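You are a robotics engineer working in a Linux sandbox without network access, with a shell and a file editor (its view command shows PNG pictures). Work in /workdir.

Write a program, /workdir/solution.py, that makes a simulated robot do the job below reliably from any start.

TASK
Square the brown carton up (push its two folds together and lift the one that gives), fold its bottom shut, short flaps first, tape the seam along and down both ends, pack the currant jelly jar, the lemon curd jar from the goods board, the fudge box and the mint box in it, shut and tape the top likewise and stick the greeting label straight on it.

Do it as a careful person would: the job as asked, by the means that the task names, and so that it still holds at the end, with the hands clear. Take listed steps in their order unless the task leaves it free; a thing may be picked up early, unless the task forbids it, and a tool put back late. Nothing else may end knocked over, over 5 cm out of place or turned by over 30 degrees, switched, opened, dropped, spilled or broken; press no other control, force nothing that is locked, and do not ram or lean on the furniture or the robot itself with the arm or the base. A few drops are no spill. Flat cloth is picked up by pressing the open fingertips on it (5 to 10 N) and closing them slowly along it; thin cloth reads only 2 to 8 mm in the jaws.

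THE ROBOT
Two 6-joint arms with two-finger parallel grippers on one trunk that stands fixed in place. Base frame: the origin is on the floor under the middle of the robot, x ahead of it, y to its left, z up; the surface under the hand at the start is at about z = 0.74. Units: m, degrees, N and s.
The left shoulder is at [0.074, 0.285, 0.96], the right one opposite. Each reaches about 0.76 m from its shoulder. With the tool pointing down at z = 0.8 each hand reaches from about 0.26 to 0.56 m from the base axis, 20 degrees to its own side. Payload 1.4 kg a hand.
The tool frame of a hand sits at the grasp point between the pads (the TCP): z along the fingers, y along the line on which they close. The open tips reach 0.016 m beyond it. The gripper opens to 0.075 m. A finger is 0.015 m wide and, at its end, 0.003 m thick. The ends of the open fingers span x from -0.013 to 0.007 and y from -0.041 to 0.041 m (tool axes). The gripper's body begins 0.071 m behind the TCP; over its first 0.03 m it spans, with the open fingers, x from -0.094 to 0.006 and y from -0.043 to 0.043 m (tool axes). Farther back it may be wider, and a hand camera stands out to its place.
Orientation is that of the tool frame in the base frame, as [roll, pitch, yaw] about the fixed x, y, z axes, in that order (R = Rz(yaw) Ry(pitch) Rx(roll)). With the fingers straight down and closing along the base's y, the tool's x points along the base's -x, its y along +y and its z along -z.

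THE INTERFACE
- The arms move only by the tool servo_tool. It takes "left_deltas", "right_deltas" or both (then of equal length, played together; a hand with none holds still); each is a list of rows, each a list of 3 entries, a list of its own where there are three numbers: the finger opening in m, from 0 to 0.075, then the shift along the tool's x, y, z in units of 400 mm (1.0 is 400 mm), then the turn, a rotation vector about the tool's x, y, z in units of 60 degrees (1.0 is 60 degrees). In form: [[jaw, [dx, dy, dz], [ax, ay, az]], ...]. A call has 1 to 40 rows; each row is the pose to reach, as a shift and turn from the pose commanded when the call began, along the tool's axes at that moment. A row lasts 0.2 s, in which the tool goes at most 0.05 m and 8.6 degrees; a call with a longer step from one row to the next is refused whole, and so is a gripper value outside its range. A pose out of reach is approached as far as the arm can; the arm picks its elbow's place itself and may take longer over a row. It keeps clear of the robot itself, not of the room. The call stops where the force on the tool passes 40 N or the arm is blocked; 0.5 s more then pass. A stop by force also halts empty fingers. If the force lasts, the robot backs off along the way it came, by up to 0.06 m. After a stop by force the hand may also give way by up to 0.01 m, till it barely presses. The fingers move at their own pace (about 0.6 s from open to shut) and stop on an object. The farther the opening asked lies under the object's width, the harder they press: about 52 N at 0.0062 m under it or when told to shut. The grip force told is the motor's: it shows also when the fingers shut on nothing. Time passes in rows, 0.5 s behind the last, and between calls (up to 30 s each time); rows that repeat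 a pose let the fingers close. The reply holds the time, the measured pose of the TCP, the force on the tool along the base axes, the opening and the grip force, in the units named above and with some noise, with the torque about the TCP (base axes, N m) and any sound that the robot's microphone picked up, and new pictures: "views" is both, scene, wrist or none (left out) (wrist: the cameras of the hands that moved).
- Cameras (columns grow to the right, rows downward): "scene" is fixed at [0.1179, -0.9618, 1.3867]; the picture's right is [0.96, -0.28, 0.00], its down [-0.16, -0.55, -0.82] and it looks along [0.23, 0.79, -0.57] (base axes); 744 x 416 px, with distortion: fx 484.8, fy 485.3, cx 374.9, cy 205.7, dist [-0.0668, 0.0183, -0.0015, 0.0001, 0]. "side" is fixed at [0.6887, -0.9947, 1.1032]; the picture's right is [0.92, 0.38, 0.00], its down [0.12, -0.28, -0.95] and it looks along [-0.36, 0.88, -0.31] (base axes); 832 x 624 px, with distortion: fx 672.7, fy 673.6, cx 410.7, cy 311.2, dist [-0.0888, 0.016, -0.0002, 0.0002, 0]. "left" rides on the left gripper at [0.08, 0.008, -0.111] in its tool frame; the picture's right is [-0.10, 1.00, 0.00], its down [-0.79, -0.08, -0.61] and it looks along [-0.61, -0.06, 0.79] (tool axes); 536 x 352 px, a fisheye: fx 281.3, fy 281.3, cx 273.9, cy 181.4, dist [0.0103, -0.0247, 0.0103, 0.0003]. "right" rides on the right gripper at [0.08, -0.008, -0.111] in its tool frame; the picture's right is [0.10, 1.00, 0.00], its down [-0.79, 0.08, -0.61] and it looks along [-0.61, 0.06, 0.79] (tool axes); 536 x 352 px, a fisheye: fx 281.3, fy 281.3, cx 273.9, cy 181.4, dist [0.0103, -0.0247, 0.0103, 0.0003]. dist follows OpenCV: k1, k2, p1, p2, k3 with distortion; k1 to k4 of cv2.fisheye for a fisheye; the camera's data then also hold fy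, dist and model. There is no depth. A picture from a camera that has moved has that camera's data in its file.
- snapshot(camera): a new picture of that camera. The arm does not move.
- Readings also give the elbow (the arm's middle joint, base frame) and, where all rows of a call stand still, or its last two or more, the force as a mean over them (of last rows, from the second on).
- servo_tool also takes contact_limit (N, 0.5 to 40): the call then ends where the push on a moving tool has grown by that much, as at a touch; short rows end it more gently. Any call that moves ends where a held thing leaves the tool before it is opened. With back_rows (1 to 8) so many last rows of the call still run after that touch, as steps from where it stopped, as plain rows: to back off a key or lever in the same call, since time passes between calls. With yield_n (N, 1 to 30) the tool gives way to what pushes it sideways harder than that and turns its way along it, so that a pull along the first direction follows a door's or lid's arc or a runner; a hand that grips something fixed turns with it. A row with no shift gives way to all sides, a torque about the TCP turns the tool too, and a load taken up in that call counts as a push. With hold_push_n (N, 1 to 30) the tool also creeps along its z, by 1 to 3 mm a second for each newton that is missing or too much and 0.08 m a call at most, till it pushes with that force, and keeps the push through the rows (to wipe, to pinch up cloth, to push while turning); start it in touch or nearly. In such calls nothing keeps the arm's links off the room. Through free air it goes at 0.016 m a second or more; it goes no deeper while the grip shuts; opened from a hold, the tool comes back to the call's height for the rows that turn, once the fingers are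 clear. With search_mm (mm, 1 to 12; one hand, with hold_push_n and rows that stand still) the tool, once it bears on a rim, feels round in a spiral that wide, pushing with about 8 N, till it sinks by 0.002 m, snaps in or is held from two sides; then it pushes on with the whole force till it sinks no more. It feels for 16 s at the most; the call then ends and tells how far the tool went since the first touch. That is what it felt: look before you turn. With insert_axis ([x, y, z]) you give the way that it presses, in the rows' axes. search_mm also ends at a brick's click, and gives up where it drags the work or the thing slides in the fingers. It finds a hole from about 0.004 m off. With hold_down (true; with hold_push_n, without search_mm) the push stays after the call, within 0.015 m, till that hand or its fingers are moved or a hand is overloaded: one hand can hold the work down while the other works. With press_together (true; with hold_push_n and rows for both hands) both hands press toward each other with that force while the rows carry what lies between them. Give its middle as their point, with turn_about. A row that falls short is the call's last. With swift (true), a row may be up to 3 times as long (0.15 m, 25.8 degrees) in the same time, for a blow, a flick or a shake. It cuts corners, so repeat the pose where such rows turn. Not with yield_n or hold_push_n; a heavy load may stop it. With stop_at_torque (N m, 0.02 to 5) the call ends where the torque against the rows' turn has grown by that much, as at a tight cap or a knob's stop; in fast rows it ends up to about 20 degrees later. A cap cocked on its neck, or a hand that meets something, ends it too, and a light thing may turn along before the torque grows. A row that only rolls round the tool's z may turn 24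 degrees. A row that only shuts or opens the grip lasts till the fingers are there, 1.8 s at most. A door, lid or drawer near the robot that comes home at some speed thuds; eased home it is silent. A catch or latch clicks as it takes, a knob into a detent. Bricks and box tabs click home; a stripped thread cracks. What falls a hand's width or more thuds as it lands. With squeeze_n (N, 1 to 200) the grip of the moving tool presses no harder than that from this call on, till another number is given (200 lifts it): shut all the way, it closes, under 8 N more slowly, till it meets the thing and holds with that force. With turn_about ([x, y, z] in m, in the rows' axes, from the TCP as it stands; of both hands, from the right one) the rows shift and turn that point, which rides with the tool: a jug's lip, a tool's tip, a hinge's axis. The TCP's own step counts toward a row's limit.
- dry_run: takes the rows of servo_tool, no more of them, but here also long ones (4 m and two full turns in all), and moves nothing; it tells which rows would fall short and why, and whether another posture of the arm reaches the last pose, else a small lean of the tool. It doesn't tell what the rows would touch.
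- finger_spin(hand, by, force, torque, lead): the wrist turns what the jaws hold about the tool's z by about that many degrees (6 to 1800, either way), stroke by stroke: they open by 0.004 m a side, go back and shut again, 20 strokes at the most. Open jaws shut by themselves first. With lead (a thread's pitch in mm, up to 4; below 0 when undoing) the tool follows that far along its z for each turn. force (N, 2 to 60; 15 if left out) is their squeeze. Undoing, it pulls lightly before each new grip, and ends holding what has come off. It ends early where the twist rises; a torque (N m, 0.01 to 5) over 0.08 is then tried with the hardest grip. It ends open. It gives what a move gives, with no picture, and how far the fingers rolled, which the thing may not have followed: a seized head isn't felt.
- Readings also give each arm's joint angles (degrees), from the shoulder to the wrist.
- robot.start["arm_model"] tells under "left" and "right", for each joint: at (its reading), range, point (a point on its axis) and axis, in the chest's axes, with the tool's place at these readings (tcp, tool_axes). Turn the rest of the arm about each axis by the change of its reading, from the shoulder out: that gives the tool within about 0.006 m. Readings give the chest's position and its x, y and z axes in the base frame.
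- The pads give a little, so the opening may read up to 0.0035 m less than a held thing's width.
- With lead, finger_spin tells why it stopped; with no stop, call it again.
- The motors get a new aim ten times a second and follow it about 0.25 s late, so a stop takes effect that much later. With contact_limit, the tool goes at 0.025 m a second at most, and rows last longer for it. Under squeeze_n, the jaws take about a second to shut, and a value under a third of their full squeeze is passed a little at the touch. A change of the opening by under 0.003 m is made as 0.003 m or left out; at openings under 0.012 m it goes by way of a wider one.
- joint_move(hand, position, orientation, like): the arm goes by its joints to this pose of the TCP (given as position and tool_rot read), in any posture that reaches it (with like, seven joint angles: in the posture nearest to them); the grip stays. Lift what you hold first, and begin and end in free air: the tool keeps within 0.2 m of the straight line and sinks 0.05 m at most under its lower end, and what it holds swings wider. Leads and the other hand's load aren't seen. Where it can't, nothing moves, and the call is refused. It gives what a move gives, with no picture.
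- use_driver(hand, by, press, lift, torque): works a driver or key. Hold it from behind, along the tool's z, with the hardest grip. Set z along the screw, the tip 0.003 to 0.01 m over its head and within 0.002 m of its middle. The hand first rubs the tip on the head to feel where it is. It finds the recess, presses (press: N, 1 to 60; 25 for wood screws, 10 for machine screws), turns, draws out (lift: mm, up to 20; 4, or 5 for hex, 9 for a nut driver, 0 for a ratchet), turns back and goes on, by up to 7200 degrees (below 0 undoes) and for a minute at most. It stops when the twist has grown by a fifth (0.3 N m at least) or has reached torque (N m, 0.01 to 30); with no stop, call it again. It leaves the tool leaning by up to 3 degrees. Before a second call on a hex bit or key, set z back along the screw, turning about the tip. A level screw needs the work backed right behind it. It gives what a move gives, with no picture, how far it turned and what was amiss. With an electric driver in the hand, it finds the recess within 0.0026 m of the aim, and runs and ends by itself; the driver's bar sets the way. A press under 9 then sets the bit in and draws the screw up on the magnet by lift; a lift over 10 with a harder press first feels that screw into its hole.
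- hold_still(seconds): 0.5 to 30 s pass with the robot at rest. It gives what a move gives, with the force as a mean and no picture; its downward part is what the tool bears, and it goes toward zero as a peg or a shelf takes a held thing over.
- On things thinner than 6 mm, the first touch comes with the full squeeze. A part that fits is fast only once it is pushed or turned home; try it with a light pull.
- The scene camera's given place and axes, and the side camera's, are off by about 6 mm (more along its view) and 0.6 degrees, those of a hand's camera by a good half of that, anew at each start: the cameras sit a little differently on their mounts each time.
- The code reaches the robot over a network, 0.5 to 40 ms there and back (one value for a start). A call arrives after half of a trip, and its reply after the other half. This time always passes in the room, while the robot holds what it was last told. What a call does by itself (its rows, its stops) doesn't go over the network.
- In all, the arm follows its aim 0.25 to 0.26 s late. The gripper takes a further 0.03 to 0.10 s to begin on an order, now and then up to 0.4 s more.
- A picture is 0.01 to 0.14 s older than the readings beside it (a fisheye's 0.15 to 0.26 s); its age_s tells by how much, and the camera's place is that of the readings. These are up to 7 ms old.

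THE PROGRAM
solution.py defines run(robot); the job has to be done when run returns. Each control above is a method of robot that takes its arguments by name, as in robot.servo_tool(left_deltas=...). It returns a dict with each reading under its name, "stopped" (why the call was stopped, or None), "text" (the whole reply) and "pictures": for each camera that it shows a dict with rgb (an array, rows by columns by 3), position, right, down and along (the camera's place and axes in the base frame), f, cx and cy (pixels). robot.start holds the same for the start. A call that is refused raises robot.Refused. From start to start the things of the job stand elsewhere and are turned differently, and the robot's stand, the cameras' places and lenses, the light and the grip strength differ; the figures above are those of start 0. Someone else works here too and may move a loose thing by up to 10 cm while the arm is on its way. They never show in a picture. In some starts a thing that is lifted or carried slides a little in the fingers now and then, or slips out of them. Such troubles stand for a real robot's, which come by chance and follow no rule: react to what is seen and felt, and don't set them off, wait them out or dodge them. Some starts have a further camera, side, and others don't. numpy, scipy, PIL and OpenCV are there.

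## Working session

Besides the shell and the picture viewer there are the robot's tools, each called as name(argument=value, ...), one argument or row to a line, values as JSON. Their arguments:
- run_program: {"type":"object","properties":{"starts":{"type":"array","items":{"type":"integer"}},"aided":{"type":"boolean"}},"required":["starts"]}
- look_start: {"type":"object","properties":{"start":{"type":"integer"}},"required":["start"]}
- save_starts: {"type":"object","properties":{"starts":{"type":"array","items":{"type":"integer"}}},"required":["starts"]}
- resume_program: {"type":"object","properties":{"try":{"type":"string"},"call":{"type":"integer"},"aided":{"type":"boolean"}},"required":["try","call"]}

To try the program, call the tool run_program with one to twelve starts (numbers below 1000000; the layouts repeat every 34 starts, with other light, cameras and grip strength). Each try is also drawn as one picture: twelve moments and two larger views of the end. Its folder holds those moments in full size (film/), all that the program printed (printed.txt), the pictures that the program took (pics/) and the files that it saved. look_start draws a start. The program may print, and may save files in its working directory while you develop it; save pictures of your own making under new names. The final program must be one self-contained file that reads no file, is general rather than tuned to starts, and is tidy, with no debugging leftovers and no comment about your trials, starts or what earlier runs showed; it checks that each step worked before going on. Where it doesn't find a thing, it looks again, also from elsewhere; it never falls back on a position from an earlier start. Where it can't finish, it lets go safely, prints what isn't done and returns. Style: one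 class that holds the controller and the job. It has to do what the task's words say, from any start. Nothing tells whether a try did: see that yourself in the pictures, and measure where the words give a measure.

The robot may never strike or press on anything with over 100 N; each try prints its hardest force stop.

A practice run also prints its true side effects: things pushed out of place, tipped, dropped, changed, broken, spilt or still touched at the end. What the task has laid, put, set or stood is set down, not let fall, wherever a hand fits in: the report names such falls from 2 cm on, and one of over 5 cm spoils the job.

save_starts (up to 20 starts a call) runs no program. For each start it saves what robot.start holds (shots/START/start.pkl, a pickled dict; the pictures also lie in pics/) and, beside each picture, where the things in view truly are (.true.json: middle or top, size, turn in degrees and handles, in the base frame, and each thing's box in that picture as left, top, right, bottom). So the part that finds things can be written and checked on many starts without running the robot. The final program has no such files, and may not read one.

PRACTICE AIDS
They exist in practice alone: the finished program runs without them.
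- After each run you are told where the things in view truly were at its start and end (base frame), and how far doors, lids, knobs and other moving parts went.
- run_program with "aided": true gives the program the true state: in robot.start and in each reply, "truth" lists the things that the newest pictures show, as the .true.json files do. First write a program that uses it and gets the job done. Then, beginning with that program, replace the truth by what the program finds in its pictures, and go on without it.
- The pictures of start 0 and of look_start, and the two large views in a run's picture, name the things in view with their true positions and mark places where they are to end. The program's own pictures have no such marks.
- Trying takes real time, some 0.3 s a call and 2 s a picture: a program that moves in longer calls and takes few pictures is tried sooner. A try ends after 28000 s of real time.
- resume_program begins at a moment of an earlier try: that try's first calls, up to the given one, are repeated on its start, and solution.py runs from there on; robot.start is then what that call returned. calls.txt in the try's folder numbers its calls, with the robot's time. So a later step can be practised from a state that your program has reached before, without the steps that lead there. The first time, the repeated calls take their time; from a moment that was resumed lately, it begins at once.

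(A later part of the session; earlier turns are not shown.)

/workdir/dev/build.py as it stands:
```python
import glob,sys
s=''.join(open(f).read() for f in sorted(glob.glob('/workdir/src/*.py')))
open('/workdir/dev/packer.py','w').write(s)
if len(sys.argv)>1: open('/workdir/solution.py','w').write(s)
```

View /workdir/tmp/m1.png

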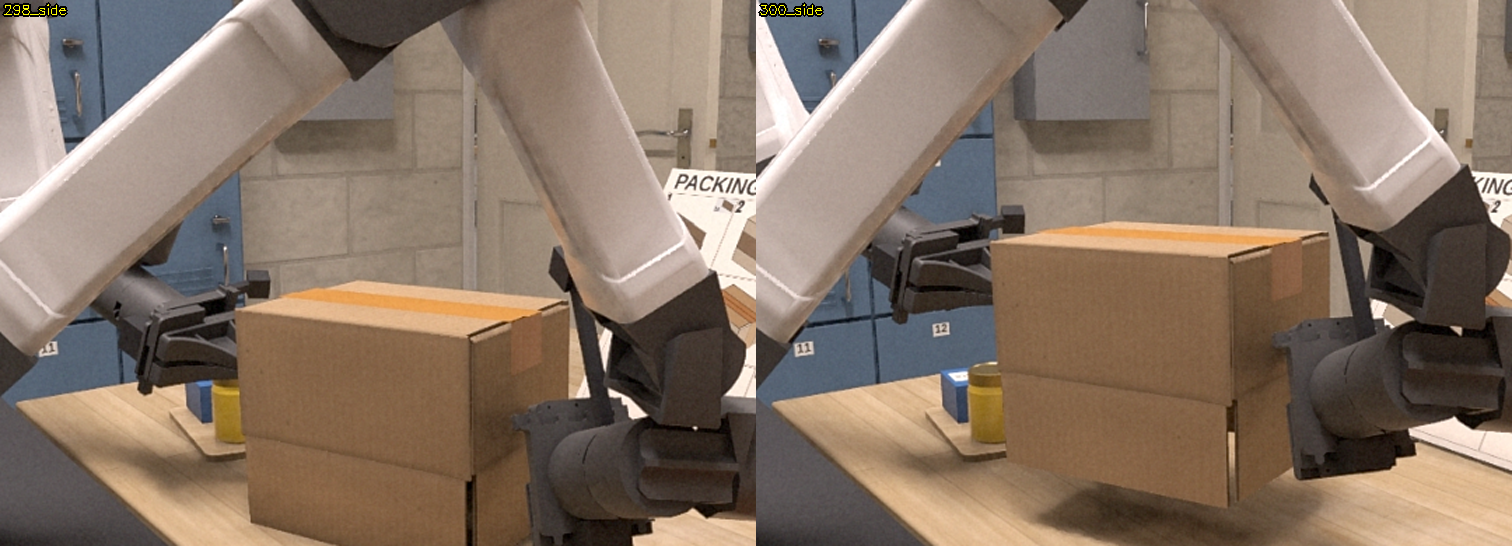

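```bash
cd /workdir; ls; ls dev src; wc -l src/*.py dev/exp.py
```

```text
dev
pics
runs
shots
solution.py
src
start0
tmp
dev:
__pycache__
ba.py
ba2.py
ba3.py
build.py
dry.py
e_square.py
exp.py
lay.py
lib.py
mont.py
packer.py
show.py
t1.py
t10.py
t11.py
t12.py
t13.py
t14.py
t15.py
t16.py
t2.py
t3.py
t4.py
t5.py
t6.py
t7.py
t8.py
t9.py
tab.py
tab2.py

src:
00_head.py
10_kin.py
20_move.py
30_cam.py
40_cal.py
99_tail.py
  146 src/00_head.py
  203 src/10_kin.py
  143 src/20_move.py
   92 src/30_cam.py
   81 src/40_cal.py
    3 src/99_tail.py
  265 dev/exp.py
  933 total
```

```bash
cd /workdir; cat src/00_head.py src/10_kin.py
```

```text
"""Erect, tape, pack, seal and label a carton with a two-armed robot.

All planning is done in true base coordinates. The joint readings carry constant offsets, which are
measured from overlapping pictures at the outset and are taken out of every reading and command.
"""
import itertools
from types import SimpleNamespace

import cv2
import numpy as np
from scipy.optimize import least_squares
from scipy.spatial.transform import Rotation

HANDS = ("left", "right")
SIDE = {"left": -1.0, "right": 1.0}
TABLE = 0.74
EX, EY, UP = np.eye(3)
DOWN = np.diag([-1.0, 1.0, -1.0])

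# The arm: link lengths (m), the forearm's crook, the TCP seen from the wrist's centre, joint ranges.
UPPER_ARM, FOREARM, WRIST, CROOK = 0.264, 0.2522, 0.074, np.radians(13.76)
SHOULDER_OUT, SHOULDER_Z = 0.02, 0.96
WRIST_TO_TCP = np.array([0.044, 0.0, 0.1662])
JOINT_RANGE = np.radians([[-148, 173], [-88, 118], [2, 175], [-88, 88], [2, 178], [-118, 118]])
WORKING_RANGE = np.radians([[-110, 120], [-88, 118], [30, 175], [-88, 88], [12, 168], [-118, 118]])
JOINT_STIFFNESS = np.array([80.0, 80.0, 80.0, 10.0, 10.0, 10.0])
JOINT_FLEX = np.radians([0.0, 0.04, 0.04, 0.45, 0.9, 0.0])
JOINT_PLAY = np.radians([0.13, 0.04, 0.02, 0.02, 0.04, 0.03])
JOINT_LAG = np.radians([0.17, 0.45, 0.43, 0.33, 0.3, 0.3])
TIP = 0.015
OPEN = 0.075


class Unfinished(Exception):
    """A step did not work and cannot be mended."""


def unit(v):
    v = np.asarray(v, float)
    return v / np.linalg.norm(v, axis=-1, keepdims=True)


def rotation(vector):
    return Rotation.from_rotvec(np.asarray(vector, float)).as_matrix()


def rotvec(matrix):
    return Rotation.from_matrix(matrix).as_rotvec()


def spin(axis, degrees):
    """Rotation about coordinate axis 0, 1 or 2; degrees may be an array."""
    a = np.radians(degrees)
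    out = np.zeros(np.shape(a) + (3, 3))
    i, j = (axis + 1) % 3, (axis + 2) % 3
    out[..., axis, axis] = 1
    out[..., i, i] = out[..., j, j] = np.cos(a)
    out[..., j, i] = np.sin(a)
    out[..., i, j] = -np.sin(a)
    return out


def pose(position=(0, 0, 0), matrix=np.eye(3)):
    position, matrix = np.asarray(position, float), np.asarray(matrix, float)
    out = np.zeros(np.broadcast_shapes(position.shape[:-1], matrix.shape[:-2]) + (4, 4))
    out[..., :3, :3], out[..., :3, 3], out[..., 3, 3] = matrix, position, 1
    return out


def inverse(frame):
    return np.linalg.inv(frame)


def place(frame, points):
    """Points given in a frame, in the frame's parent."""
    return np.asarray(points, float) @ frame[:3, :3].T + frame[:3, 3]


def shifted(frame, by):
    out = np.array(frame)
    out[..., :3, 3] += by
    return out


def blend(a, b, t):
    turn = rotation(rotvec(b[:3, :3] @ a[:3, :3].T) * t)
    return pose(a[:3, 3] + (b[:3, 3] - a[:3, 3]) * t, turn @ a[:3, :3])


def aim(z, x):
    """Tool axes with the fingers along z and the flat side as near to x as that allows."""
    z = unit(z)
    y = unit(np.cross(z, x))
    return np.stack([np.cross(y, z), y, np.broadcast_to(z, y.shape)], -1)


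def attitude(yaw=0.0, pitch=0.0, roll=0.0, lean=0.0):
    """Tool axes: fingers down, pitched toward the heading yaw, leaned sideways, rolled about themselves."""
    return spin(2, yaw) @ spin(1, -np.asarray(pitch)) @ spin(0, lean) @ DOWN @ spin(2, roll)


def tip_at(point, axes):
    """Tool pose that has the fingertips at a point."""
    return pose(np.asarray(point, float) - TIP * axes[..., 2], axes)


def heading(v):
    return np.degrees(np.arctan2(v[1], v[0]))


def wrap(degrees, period=360.0):
    return (degrees + period / 2) % period - period / 2


def block(frame, size, rounding=0.0):
    """An obstacle: a box about a frame, its upright edges rounded."""
    return SimpleNamespace(frame=frame, half=np.asarray(size, float) / 2, rounding=rounding)


class CartonPacker:
    """The controller and the job."""

    def __init__(self, robot):
        self.robot = robot
        self.reply = robot.start
        self.base = {h: np.array([0.06, -0.3 * SIDE[h], 0.0]) for h in HANDS}
        self.offset = {h: np.zeros(6) for h in HANDS}
        self.stand = {h: np.eye(4) for h in HANDS}
        self.load = {h: None for h in HANDS}
        self.sense = {h: np.zeros(6) for h in HANDS}
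        self.push = {h: np.zeros(3) for h in HANDS}
        self.bearing = {h: TIP * UP for h in HANDS}
        self.sent = {h: self.read_pose(h) for h in HANDS}
        self.goal = {h: self.joints(h) for h in HANDS}
        self.trim = {h: np.zeros(6) for h in HANDS}
        self.jaw = {h: OPEN for h in HANDS}
        self.mount = {}
        self.fixed = {}
        self.obstacles = {
            "table": block(pose([0.6, 0, TABLE - 0.1]), [0.9, 2.0, 0.2]),
            "plate": block(pose([0.04, 0, 0.851]), [0.264, 1.0, 0.076]),
            "left shoulder": block(pose(self.base["left"] + 0.92 * UP), [0.15, 0.15, 0.16], 0.075),
            "right shoulder": block(pose(self.base["right"] + 0.92 * UP), [0.15, 0.15, 0.16], 0.075),
            "mast": block(pose([0.0, 0, 1.3]), [0.07, 0.07, 0.9], 0.035),
        }

    # ------------------------------------------------------------------ kinematics

    def chain(self, hand, q):
        """Tool pose, joint places and joint axes for joint angles of any leading shape."""
        q = np.asarray(q, float)
        side, d = SIDE[hand], np.degrees(q)
        turn = spin(2, side * d[..., 0])
        out, across = turn[..., 0], turn[..., 1]

        def link(length, angle):
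            return length * (np.sin(angle)[..., None] * out + np.cos(angle)[..., None] * UP)

        shoulder = self.base[hand] + SHOULDER_OUT * out + SHOULDER_Z * UP
        elbow = shoulder + link(UPPER_ARM, q[..., 1])
        wrist = elbow + link(FOREARM, q[..., 1] + q[..., 2] - CROOK)
        centre = wrist + link(WRIST, q[..., 1:4].sum(-1))
        pitched = turn @ spin(1, d[..., 1:4].sum(-1) - 180)
        axes = pitched @ spin(0, side * (90 - d[..., 4])) @ DOWN @ spin(2, side * d[..., 5])
        places = np.stack([shoulder - SHOULDER_OUT * out, shoulder, elbow, wrist, centre, centre], -2)
        turns = np.stack([side * turn[..., 2], across, across, across, -side * pitched[..., 0], side * axes[..., 2]], -2)
        stand = self.stand[hand]
        return stand @ pose(centre + axes @ WRIST_TO_TCP, axes), place(stand, places), turns @ stand[:3, :3].T

    def forward(self, hand, q):
        return self.chain(hand, q)[0]

    def solve(self, hand, tool):
        """Joint angles for tool poses, and how far (degrees) they stay inside their ranges."""
        tool = inverse(self.stand[hand]) @ tool
        side, axes = SIDE[hand], tool[..., :3, :3]
        centre = tool[..., :3, 3] - axes @ WRIST_TO_TCP - self.base[hand]
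        azimuth = np.arctan2(centre[..., 1], centre[..., 0])
        local = np.swapaxes(spin(2, np.degrees(azimuth)), -1, -2) @ axes
        q5 = np.arccos(np.clip(side * local[..., 1, 2], -1, 1))
        pitch = np.arctan2(local[..., 0, 2], local[..., 2, 2]) % (2 * np.pi)
        r = np.hypot(centre[..., 0], centre[..., 1]) - SHOULDER_OUT - WRIST * np.sin(pitch)
        z = centre[..., 2] - SHOULDER_Z - WRIST * np.cos(pitch)
        cosine = (r * r + z * z - UPPER_ARM ** 2 - FOREARM ** 2) / (2 * UPPER_ARM * FOREARM)
        bend = np.arccos(np.clip(cosine, -1, 1))
        q2 = np.arctan2(r, z) - np.arctan2(FOREARM * np.sin(bend), UPPER_ARM + FOREARM * np.cos(bend))
        rest = spin(1, np.degrees(pitch) - 180) @ spin(0, side * (90 - np.degrees(q5))) @ DOWN
        roll = np.swapaxes(rest, -1, -2) @ local
        q6 = side * np.arctan2(roll[..., 1, 0], roll[..., 0, 0])
        q = np.stack([side * azimuth, q2, bend + CROOK, pitch - q2 - bend - CROOK, q5, q6], -1)
        read = q - self.offset[hand]
        margin = np.degrees(np.minimum(read - WORKING_RANGE[:, 0], WORKING_RANGE[:, 1] - read).min(-1))
        return q, margin - 200 * np.maximum(cosine - 1, 0)

    def jacobian(self, hand, q):
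        tool, places, turns = self.chain(hand, q)
        return np.vstack([np.cross(turns, tool[:3, 3] - places).T, turns.T])

    def read_pose(self, hand):
        turn = Rotation.from_euler("xyz", self.reply[hand + "_tool_rot"], degrees=True)
        return pose(self.reply[hand + "_position"], turn.as_matrix())

    def joints(self, hand):
        """True joint angles now."""
        read = self.solve(hand, self.stand[hand] @ self.read_pose(hand))[0]
        return read + self.offset[hand] + self.give(hand, read)

    def give(self, hand, q):
        """What the joints yield beyond their motors, to weight and to play."""
        tool, places, turns = self.chain(hand, q)
        weights = [(1.2, (places[1] + places[2]) / 2, 1), (1.0, (places[2] + places[3]) / 2, 2),
                   (0.6, places[4], 3), (0.8, place(tool, [-0.03, 0, -0.1]), 5)]
        torque = sum(-9.81 * mass * np.cross(turns, centre - places)[:, 2] * (np.arange(6) <= last)
                     for mass, centre, last in weights)
        return JOINT_FLEX * (torque - self.burden(hand, q)) - JOINT_PLAY * self.sense[hand]

    def burden(self, hand, q):
        """Joint torques that bear the hand's load and make its push."""
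        tool, places, turns = self.chain(hand, q)
        forces = [(self.push[hand], self.bearing[hand])]
        if self.load[hand] is not None:
            forces.append((9.81 * self.load[hand].mass * UP, self.load[hand].centre))
        return sum(np.cross(turns, place(tool, point) - places) @ force for force, point in forces)

    def tool(self, hand):
        """True tool pose now."""
        return self.forward(hand, self.joints(hand))

    def aimed(self, hand):
        """The tool pose last asked for."""
        return self.forward(hand, self.goal[hand])

    def width(self, hand):
        return self.reply[hand + "_width"]

    # ------------------------------------------------------------------ clearance

    @staticmethod
    def hand_balls(jaw):
        """Balls (x, y, z, radius in tool axes) that cover the gripper; the fingertips come first."""
        finger = [(0, 0.0015, 0.012, 0.003), (-0.004, 0.0015, 0.004, 0.004), (0.002, 0.002, -0.008, 0.004),
                  (-0.018, 0.002, -0.008, 0.004), (0, 0.003, -0.022, 0.006), (-0.015, 0.003, -0.022, 0.006),
                  (-0.031, 0.003, -0.022, 0.006)]
        finger += [(x, 0.009, -0.04, 0.009) for x in (-0.003, -0.025, -0.047)]
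        finger += [(x, 0.019, -0.058, 0.01) for x in np.linspace(-0.004, -0.084, 5)]
        balls = [(x, s * (jaw / 2 + y), z, r) for x, y, z, r in finger for s in (-1, 1)]
        balls += [(x, y, -0.07, 0.012) for x in np.linspace(-0.006, -0.082, 4) for y in (-0.032, 0, 0.032)]
        balls += [(-0.085, 0, -0.097, 0.015)] + [(-0.044, 0, z, 0.031) for z in (-0.1, -0.13, -0.16)]
        balls += [(x, 0, -0.122, 0.009) for x in (0, 0.02, 0.04, 0.06)] + [(0.087, 0, -0.12, 0.02)]
        return np.array(balls)

    def arm_balls(self, hand, q, jaw=None, skip=0):
        """Centres and radii of balls that cover the hand, its load and the arm."""
        tool, places, turns = self.chain(hand, q)
        local = self.hand_balls(self.jaw[hand] if jaw is None else jaw)[skip:]
        if self.load[hand] is not None:
            local = np.vstack([local, self.load[hand].balls])
        centres = np.einsum("...ij,nj->...ni", tool[..., :3, :3], local[:, :3]) + tool[..., None, :3, 3]
        shoulder, elbow, wrist, centre = (places[..., i, :] for i in range(1, 5))
        motor = -SIDE[hand] * turns[..., 4, :]
        arm = [(centre + 0.045 * motor, 0.036), (centre + 0.068 * motor, 0.035), (wrist, 0.045),
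               ((wrist + centre) / 2, 0.035), ((shoulder + elbow) / 2, 0.04)]
        arm += [(elbow + (wrist - elbow) * t, 0.05) for t in (0, 0.25, 0.5, 0.75)]
        return (np.concatenate([centres, np.stack([p for p, _ in arm], -2)], -2),
                np.r_[local[:, 3], [r for _, r in arm]])

    @staticmethod
    def distance(points, box):
        p = np.abs((points - box.frame[:3, 3]) @ box.frame[:3, :3]) - box.half
        flat = p[..., :2] + box.rounding
        flat = np.linalg.norm(np.maximum(flat, 0), axis=-1) + np.minimum(flat.max(-1), 0) - box.rounding
        return np.hypot(np.maximum(flat, 0), np.maximum(p[..., 2], 0)) + np.minimum(np.maximum(flat, p[..., 2]), 0)

    def clearance(self, hand, q, jaw=None, skip=0, ignore=(), other=True, extra=()):
        """Least distance of an arm from the obstacles and the other arm; skip leaves out the first balls."""
        centres, radii = self.arm_balls(hand, q, jaw, skip)
        boxes = [box for name, box in self.obstacles.items() if not name.startswith(tuple(ignore))]
        gap = np.min([(self.distance(centres, box) - radii).min(-1) for box in boxes + list(extra)], 0)
        if other is not False:
            mate = HANDS[1 - HANDS.index(hand)]
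            theirs, sizes = self.arm_balls(mate, self.goal[mate] if other is True else other, skip=14)
            big, large = radii > 0.009, sizes > 0.009
            apart = np.linalg.norm(centres[..., big, None, :] - theirs[..., None, large, :], axis=-1)
            gap = np.minimum(gap, (apart - radii[big, None] - sizes[large]).min((-1, -2)) - 0.01)
        return gap

    def choose(self, hand, tools, cost=0.0, enough=0.02, **options):
        """Index and worth (m of clearance, roughly) of the best of several pose sequences [option, step]."""
        q, margin = self.solve(hand, tools)
        margin = margin.min(-1)
        jump = np.degrees(np.abs(np.diff(q, axis=1)).max((1, 2))) if q.shape[1] > 1 else 0 * margin
        worth = np.minimum(margin - 10, 0) * 0.0015 - cost - (margin < 1.5) - (jump > 120)
        best, best_worth = int(np.argmax(worth)), -np.inf
        order = np.argsort(-worth)
        for start in range(0, len(order), 40):
            part = order[start:start + 40]
            if worth[part[0]] + enough <= best_worth:
                break
            total = worth[part] + np.minimum(self.clearance(hand, q[part], **options).min(-1), enough)
            if total.max() > best_worth:
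                best, best_worth = int(part[np.argmax(total)]), total.max()
        return best, best_worth + np.broadcast_to(cost, worth.shape)[best]

    def route(self, hand, target, **options):
        """Joint-space corners of a clear way from the present goal to the target joints."""
        ends = np.array([self.goal[hand], target])
        gaps, tips = self.clearance(hand, ends, **options), self.forward(hand, ends)[:, :3, 3]
        low = np.minimum(WORKING_RANGE[:, 0] + self.offset[hand] + 0.05, ends.min(0))
        high = np.maximum(WORKING_RANGE[:, 1] + self.offset[hand] - 0.05, ends.max(0))
        rng = np.random.default_rng(0)

        def advance(a, b, room):
            """How far the straight way from a to b is clear; close to either end less room will do."""
            q = np.linspace(a, b, int(np.abs(b - a).max() / 0.04) + 2)
            away = np.linalg.norm(self.forward(hand, q)[:, None, :3, 3] - tips, axis=-1)
            want = np.minimum(room, (gaps - 0.002 + 0.15 * away).min(1))
            blocked = np.flatnonzero(self.clearance(hand, q, **options) < want)
            return b if not len(blocked) else q[max(blocked[0] - 2, 0)]

        def backed_off(q, back, up):
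            tool = self.forward(hand, q)
            moved, margin = self.solve(hand, shifted(tool, up * UP - back * tool[:3, 2]))
            return moved if margin > 1 else q

        def searched(room):
            steps = [(0, 0.04), (0.04, 0), (0.03, 0.08), (0.1, 0), (0.04, 0.15), (0.06, 0.24)]
            trees = [[[q]] + [[q, advance(q, backed_off(q, *step), room)] for step in steps] for q in ends]
            for first, last in sorted(itertools.product(*trees), key=lambda ways: len(ways[0]) + len(ways[1])):
                if advance(first[-1], last[-1], room) is last[-1]:
                    return first + last[::-1]
            for turn in range(400):
                wish = np.clip(ends[0] + (ends[1] - ends[0]) * rng.uniform(0, 1, 6) + rng.normal(0, 0.5, 6), low, high)
                for tree in trees[::1 if turn % 2 else -1]:
                    way = min(tree, key=lambda way: np.linalg.norm((way[-1] - wish) * [3, 3, 2, 1, 1, 0.6]))
                    wish, aimed = advance(way[-1], wish, room), wish
                    tree.append(way + [wish])
                if wish is aimed:
                    return trees[0][-1] + trees[1][-1][-2::-1]
            return None

        for room in (0.025, 0.012):
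            corners = searched(room)
            if corners:
                way = [corners.pop(0)]
                while corners:
                    last = max(i for i, q in enumerate(corners) if i == 0 or advance(way[-1], q, room) is q)
                    way, corners = way + [corners[last]], corners[last + 1:]
                return way
        raise Unfinished(f"the {hand} arm has no clear way")
```

```bash
cd /workdir; cat src/20_move.py src/30_cam.py src/99_tail.py
```

```text
    # ------------------------------------------------------------------ motion

    def command(self, hand, q):
        """The pose to send so that the soft arm comes to rest at the true joint angles q."""
        q = (q - self.offset[hand] - self.give(hand, q) + self.trim[hand] + JOINT_LAG * self.sense[hand]
             + self.burden(hand, q) / JOINT_STIFFNESS)
        q = np.clip(q, JOINT_RANGE[:, 0] + 0.01, JOINT_RANGE[:, 1] - 0.01)
        return inverse(self.stand[hand]) @ self.forward(hand, q)

    def play(self, paths, hold=0, push=None, **options):
        """Run joint paths of equal length, a row for each entry; False if the robot stopped short.

        push gives for each hand the force (N) that it is to exert by the end, or a list of forces along the way.
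        """
        rows = {}
        for hand, path in paths.items():
            rows[hand], last = [], self.goal[hand]
            forces = np.vstack([self.push[hand], (push or {}).get(hand, self.push[hand])])
            for k, q in enumerate(list(path) + [path[-1]] * hold):
                at = (len(forces) - 1) * (k + 1) / len(path)
                self.push[hand] = np.array([np.interp(at, np.arange(len(forces)), part) for part in forces.T])
                self.sense[hand] = np.clip(self.sense[hand] + (q - last) / JOINT_LAG, -1, 1)
                rows[hand].append(self.command(hand, q))
                last = q
        if not self.send(rows, **options):
            return False
        for hand, path in paths.items():
            self.goal[hand] = path[-1]
        return True

    def send(self, rows, **options):
        rows = self.thinned(rows)
        count = len(next(iter(rows.values())))
        size = -(-count // -(-count // 40))
        for first in range(0, count, size):
            deltas = {}
            for hand, poses in rows.items():
                local = inverse(self.sent[hand]) @ np.array(poses[first:first + size])
                deltas[hand + "_deltas"] = [
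                    [float(self.jaw[hand]), (t[:3, 3] / 0.4).tolist(), (np.degrees(rotvec(t[:3, :3])) / 60).tolist()]
                    for t in local]
            self.reply = self.robot.servo_tool(**deltas, **options)
            if self.reply["stopped"] or "out of reach" in self.reply["text"]:
                self.resync(HANDS if self.reply["stopped"] else rows)
                return False
            for hand in rows:
                self.sent[hand] = rows[hand][first:first + size][-1]
        return True

    def thinned(self, rows):
        """The same rows with more put in wherever a step is longer than the robot takes."""
        out = {hand: [] for hand in rows}
        last = {hand: self.sent[hand] for hand in rows}
        for step in zip(*rows.values()):
            step = dict(zip(rows, step))
            count = max(self.row_count(last[hand], step[hand], 0.245, 42) for hand in rows)
            for hand in rows:
                out[hand] += [blend(last[hand], step[hand], (i + 1) / count) for i in range(count)]
            last = step
        return out

    @staticmethod
    def row_count(a, b, speed, turn_speed):
        shift = np.linalg.norm(b[:3, 3] - a[:3, 3]) / speed
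        turn = np.degrees(np.linalg.norm(rotvec(b[:3, :3] @ a[:3, :3].T))) / turn_speed
        return max(1, int(np.ceil(max(shift, turn) / 0.2 - 1e-6)))

    def resync(self, hands):
        """After a stop the robot's aim is about where the arm stands."""
        for hand in hands:
            self.push[hand] = np.zeros(3)
            self.sent[hand], self.goal[hand] = self.read_pose(hand), self.joints(hand)
            self.trim[hand], self.sense[hand] = np.zeros(6), np.zeros(6)

    def line(self, left=None, right=None, speed=0.1, turn_speed=35, **options):
        """Move through tool poses in straight pieces; given both, the hands keep in step."""
        stops = {h: np.reshape(p, (-1, 4, 4)) for h, p in zip(HANDS, (left, right)) if p is not None}
        paths, last = {h: [] for h in stops}, {h: self.aimed(h) for h in stops}
        for step in zip(*stops.values()):
            step = dict(zip(stops, step))
            count = max(self.row_count(last[h], step[h], speed, turn_speed) for h in stops)
            for h in stops:
                q, margin = self.solve(h, np.array([blend(last[h], step[h], (i + 1) / count) for i in range(count)]))
                if margin.min() < -6:
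                    raise Unfinished(f"a place is out of the {h} arm's reach")
                paths[h] += list(q)
            last = step
        return self.play(paths, **options)

    def sweep(self, corners, speed=0.22, **options):
        """Move one or both arms through joint-space corners."""
        paths = {}
        for hand, points in corners.items():
            q = np.vstack([np.linspace(a, b, 30)[1:] for a, b in zip(points, points[1:])])
            q = np.vstack([points[0], q])
            tools = self.forward(hand, q)
            shift = np.linalg.norm(np.diff(tools[:, :3, 3], axis=0), axis=1) / speed
            turn = np.linalg.norm(rotvec(tools[1:, :3, :3] @ np.swapaxes(tools[:-1, :3, :3], 1, 2)), axis=1) / 0.68
            paths[hand] = (q, np.r_[0, np.cumsum(np.maximum(shift, turn) + 1e-9)])
        count = int(max(clock[-1] for _, clock in paths.values()) / 0.2) + 1
        return self.play({hand: np.array([np.interp(np.linspace(0, clock[-1], count + 1)[1:], clock, q[:, j])
                                          for j in range(6)]).T for hand, (q, clock) in paths.items()}, **options)

    def go(self, hand, tool, jaw=None, speed=0.22, hold=0, **options):
        """Bring a hand to a pose by a way that keeps clear of all obstacles."""
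        target, margin = self.solve(hand, tool)
        if margin < -2:
            raise Unfinished(f"a place is out of the {hand} arm's reach")
        widest = self.jaw[hand] if jaw is None else max(jaw, self.jaw[hand])
        corners = self.route(hand, target, jaw=widest, **options)
        self.jaw[hand] = self.jaw[hand] if jaw is None else jaw
        self.trim[hand] = np.zeros(6)
        if not self.sweep({hand: corners}, speed, hold=hold):
            raise Unfinished(f"the {hand} arm was stopped on its way")

    def settle(self, *hands, within=0.002, tries=2):
        """Shake the joints' friction out of free hands until they stand where they were asked to."""
        for attempt in range(tries):
            off = [h for h in hands if np.linalg.norm(self.miss(h)) > within]
            if not off:
                return
            rows = {}
            for hand in off:
                self.trim[hand] += 0.6 * (self.goal[hand] - self.joints(hand)) * (attempt > 0)
                way = np.where(self.sense[hand] < 0, -1, 1)
                self.sense[hand] = np.zeros(6)
                rows[hand] = [self.command(hand, self.goal[hand] - size * way * JOINT_LAG)
                              for size in (2.3, -2.3, 1.8, -1.5, 1.2, -1.0, 0)]
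            self.send(rows)

    def lean(self, rows=4, **push):
        """Let standing hands exert forces."""
        return self.play({hand: [self.goal[hand]] * rows for hand in push}, push=push)

    def miss(self, hand):
        """How far the tool stands from where it was asked to."""
        return self.tool(hand)[:3, 3] - self.aimed(hand)[:3, 3]

    def grip(self, hand, jaw, rows=4, **options):
        self.jaw[hand] = jaw
        self.play({hand: [self.goal[hand]]}, hold=rows - 1, **options)
        return self.width(hand)

    # ------------------------------------------------------------------ cameras

    def view(self, name, picture):
        """A picture with its lens and its true pose as far as that is known."""
        axes = np.array([picture["right"], picture["down"], picture["along"]]).T
        given = pose(picture["position"], Rotation.from_matrix(axes).as_matrix())
        view = SimpleNamespace(
            name=name, rgb=picture["rgb"], fisheye=picture.get("model") == "fisheye",
            focal=np.array([picture["f"], picture.get("fy", picture["f"])]),
            centre=np.array([picture["cx"], picture["cy"]]), lens=np.array(picture.get("dist", [0] * 5), float),
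            read={h: self.joints(h) - self.offset[h] for h in HANDS}, jaw={h: self.width(h) for h in HANDS})
        if name in HANDS:
            self.mount.setdefault(name, inverse(self.read_pose(name)) @ given)
        else:
            self.fixed.setdefault(name, given)
        return self.located(view)

    def located(self, view):
        name = view.name
        if name in HANDS:
            view.frame = self.forward(name, view.read[name] + self.offset[name]) @ self.mount[name]
        else:
            view.frame = self.fixed[name]
        return view

    def snap(self, name):
        return self.view(name, self.robot.snapshot(camera=name)["pictures"][name])

    @staticmethod
    def project(view, points):
        """Pixels of base-frame points."""
        p = (np.asarray(points, float) - view.frame[:3, 3]) @ view.frame[:3, :3]
        k = view.lens
        if view.fisheye:
            r = np.hypot(p[..., 0], p[..., 1]) + 1e-12
            t = np.minimum(np.arctan2(r, p[..., 2]), 1.5)
            xy = p[..., :2] * (t * np.polyval([k[3], k[2], k[1], k[0], 1], t * t) / r)[..., None]
        else:
            x, y = np.moveaxis(p[..., :2] / np.maximum(p[..., 2:], 1e-3), -1, 0)
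            r2 = np.minimum(x * x + y * y, 2)
            gain = np.polyval([k[4], k[1], k[0], 1], r2)
            xy = np.stack([x * gain + 2 * k[2] * x * y + k[3] * (r2 + 2 * x * x),
                           y * gain + k[2] * (r2 + 2 * y * y) + 2 * k[3] * x * y], -1)
        return xy * view.focal + view.centre

    @staticmethod
    def rays(view, pixels):
        """Base-frame directions of pixels."""
        matrix = np.array([[view.focal[0], 0, view.centre[0]], [0, view.focal[1], view.centre[1]], [0, 0, 1]])
        undistort = cv2.fisheye.undistortPoints if view.fisheye else cv2.undistortPoints
        xy = undistort(np.asarray(pixels, float).reshape(-1, 1, 2), matrix, view.lens).reshape(-1, 2)
        return unit(np.c_[xy, np.ones(len(xy))]) @ view.frame[:3, :3].T

    def on_level(self, view, pixels, z):
        """Where the rays of pixels meet the level z."""
        rays = self.rays(view, pixels)
        return view.frame[:3, 3] + rays * ((z - view.frame[2, 3]) / np.minimum(rays[:, 2], -1e-3))[:, None]

    def unhidden(self, view):
        """Mask of the pixels that show neither the robot's arms nor the lens's dark corners."""
        mask = np.ones(view.rgb.shape[:2], np.uint8)
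        for hand in HANDS:
            load, self.load[hand] = self.load[hand], None
            centres, radii = self.arm_balls(hand, view.read[hand] + self.offset[hand], view.jaw[hand])
            self.load[hand] = load
            away = centres - view.frame[:3, 3]
            far = np.linalg.norm(away, axis=1)
            seen = (away @ view.frame[:3, 2] > 0.25 * far) & (far > 0.075)
            grow = 0.004 if hand == view.name else 0.012
            for (u, v), r in zip(self.project(view, centres[seen]), (1.25 * radii[seen] + grow) / far[seen]):
                cv2.circle(mask, (int(u), int(v)), int(r * view.focal[0]), 0, -1)
        if view.fisheye:
            v, u = np.indices(mask.shape)
            mask[np.hypot(u - view.centre[0], v - view.centre[1]) > 1.03 * view.focal[0]] = 0
        return mask

    def resample(self, view, points, image=None):
        """The picture's values at a grid of base-frame points, and where these are in plain view."""
        if not hasattr(view, "mask"):
            view.mask = self.unhidden(view)
        uv = self.project(view, points).astype(np.float32)
        ahead = (points - view.frame[:3, 3]) @ view.frame[:3, 2] > 0.01
        values = cv2.remap(view.rgb if image is None else image, uv[..., 0], uv[..., 1], cv2.INTER_LINEAR,
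                           borderMode=cv2.BORDER_REPLICATE)
        return values, (cv2.remap(view.mask, uv[..., 0], uv[..., 1], cv2.INTER_NEAREST) > 0) & ahead

    @staticmethod
    def grid(frame, x_range, y_range, step):
        """Points of a frame's xy plane; rows run along its x, columns along its y."""
        x, y = np.meshgrid(np.arange(*x_range, step), np.arange(*y_range, step), indexing="ij")
        return place(frame, np.stack([x, y, 0 * x], -1))


def run(robot):
    CartonPacker(robot).run()
```

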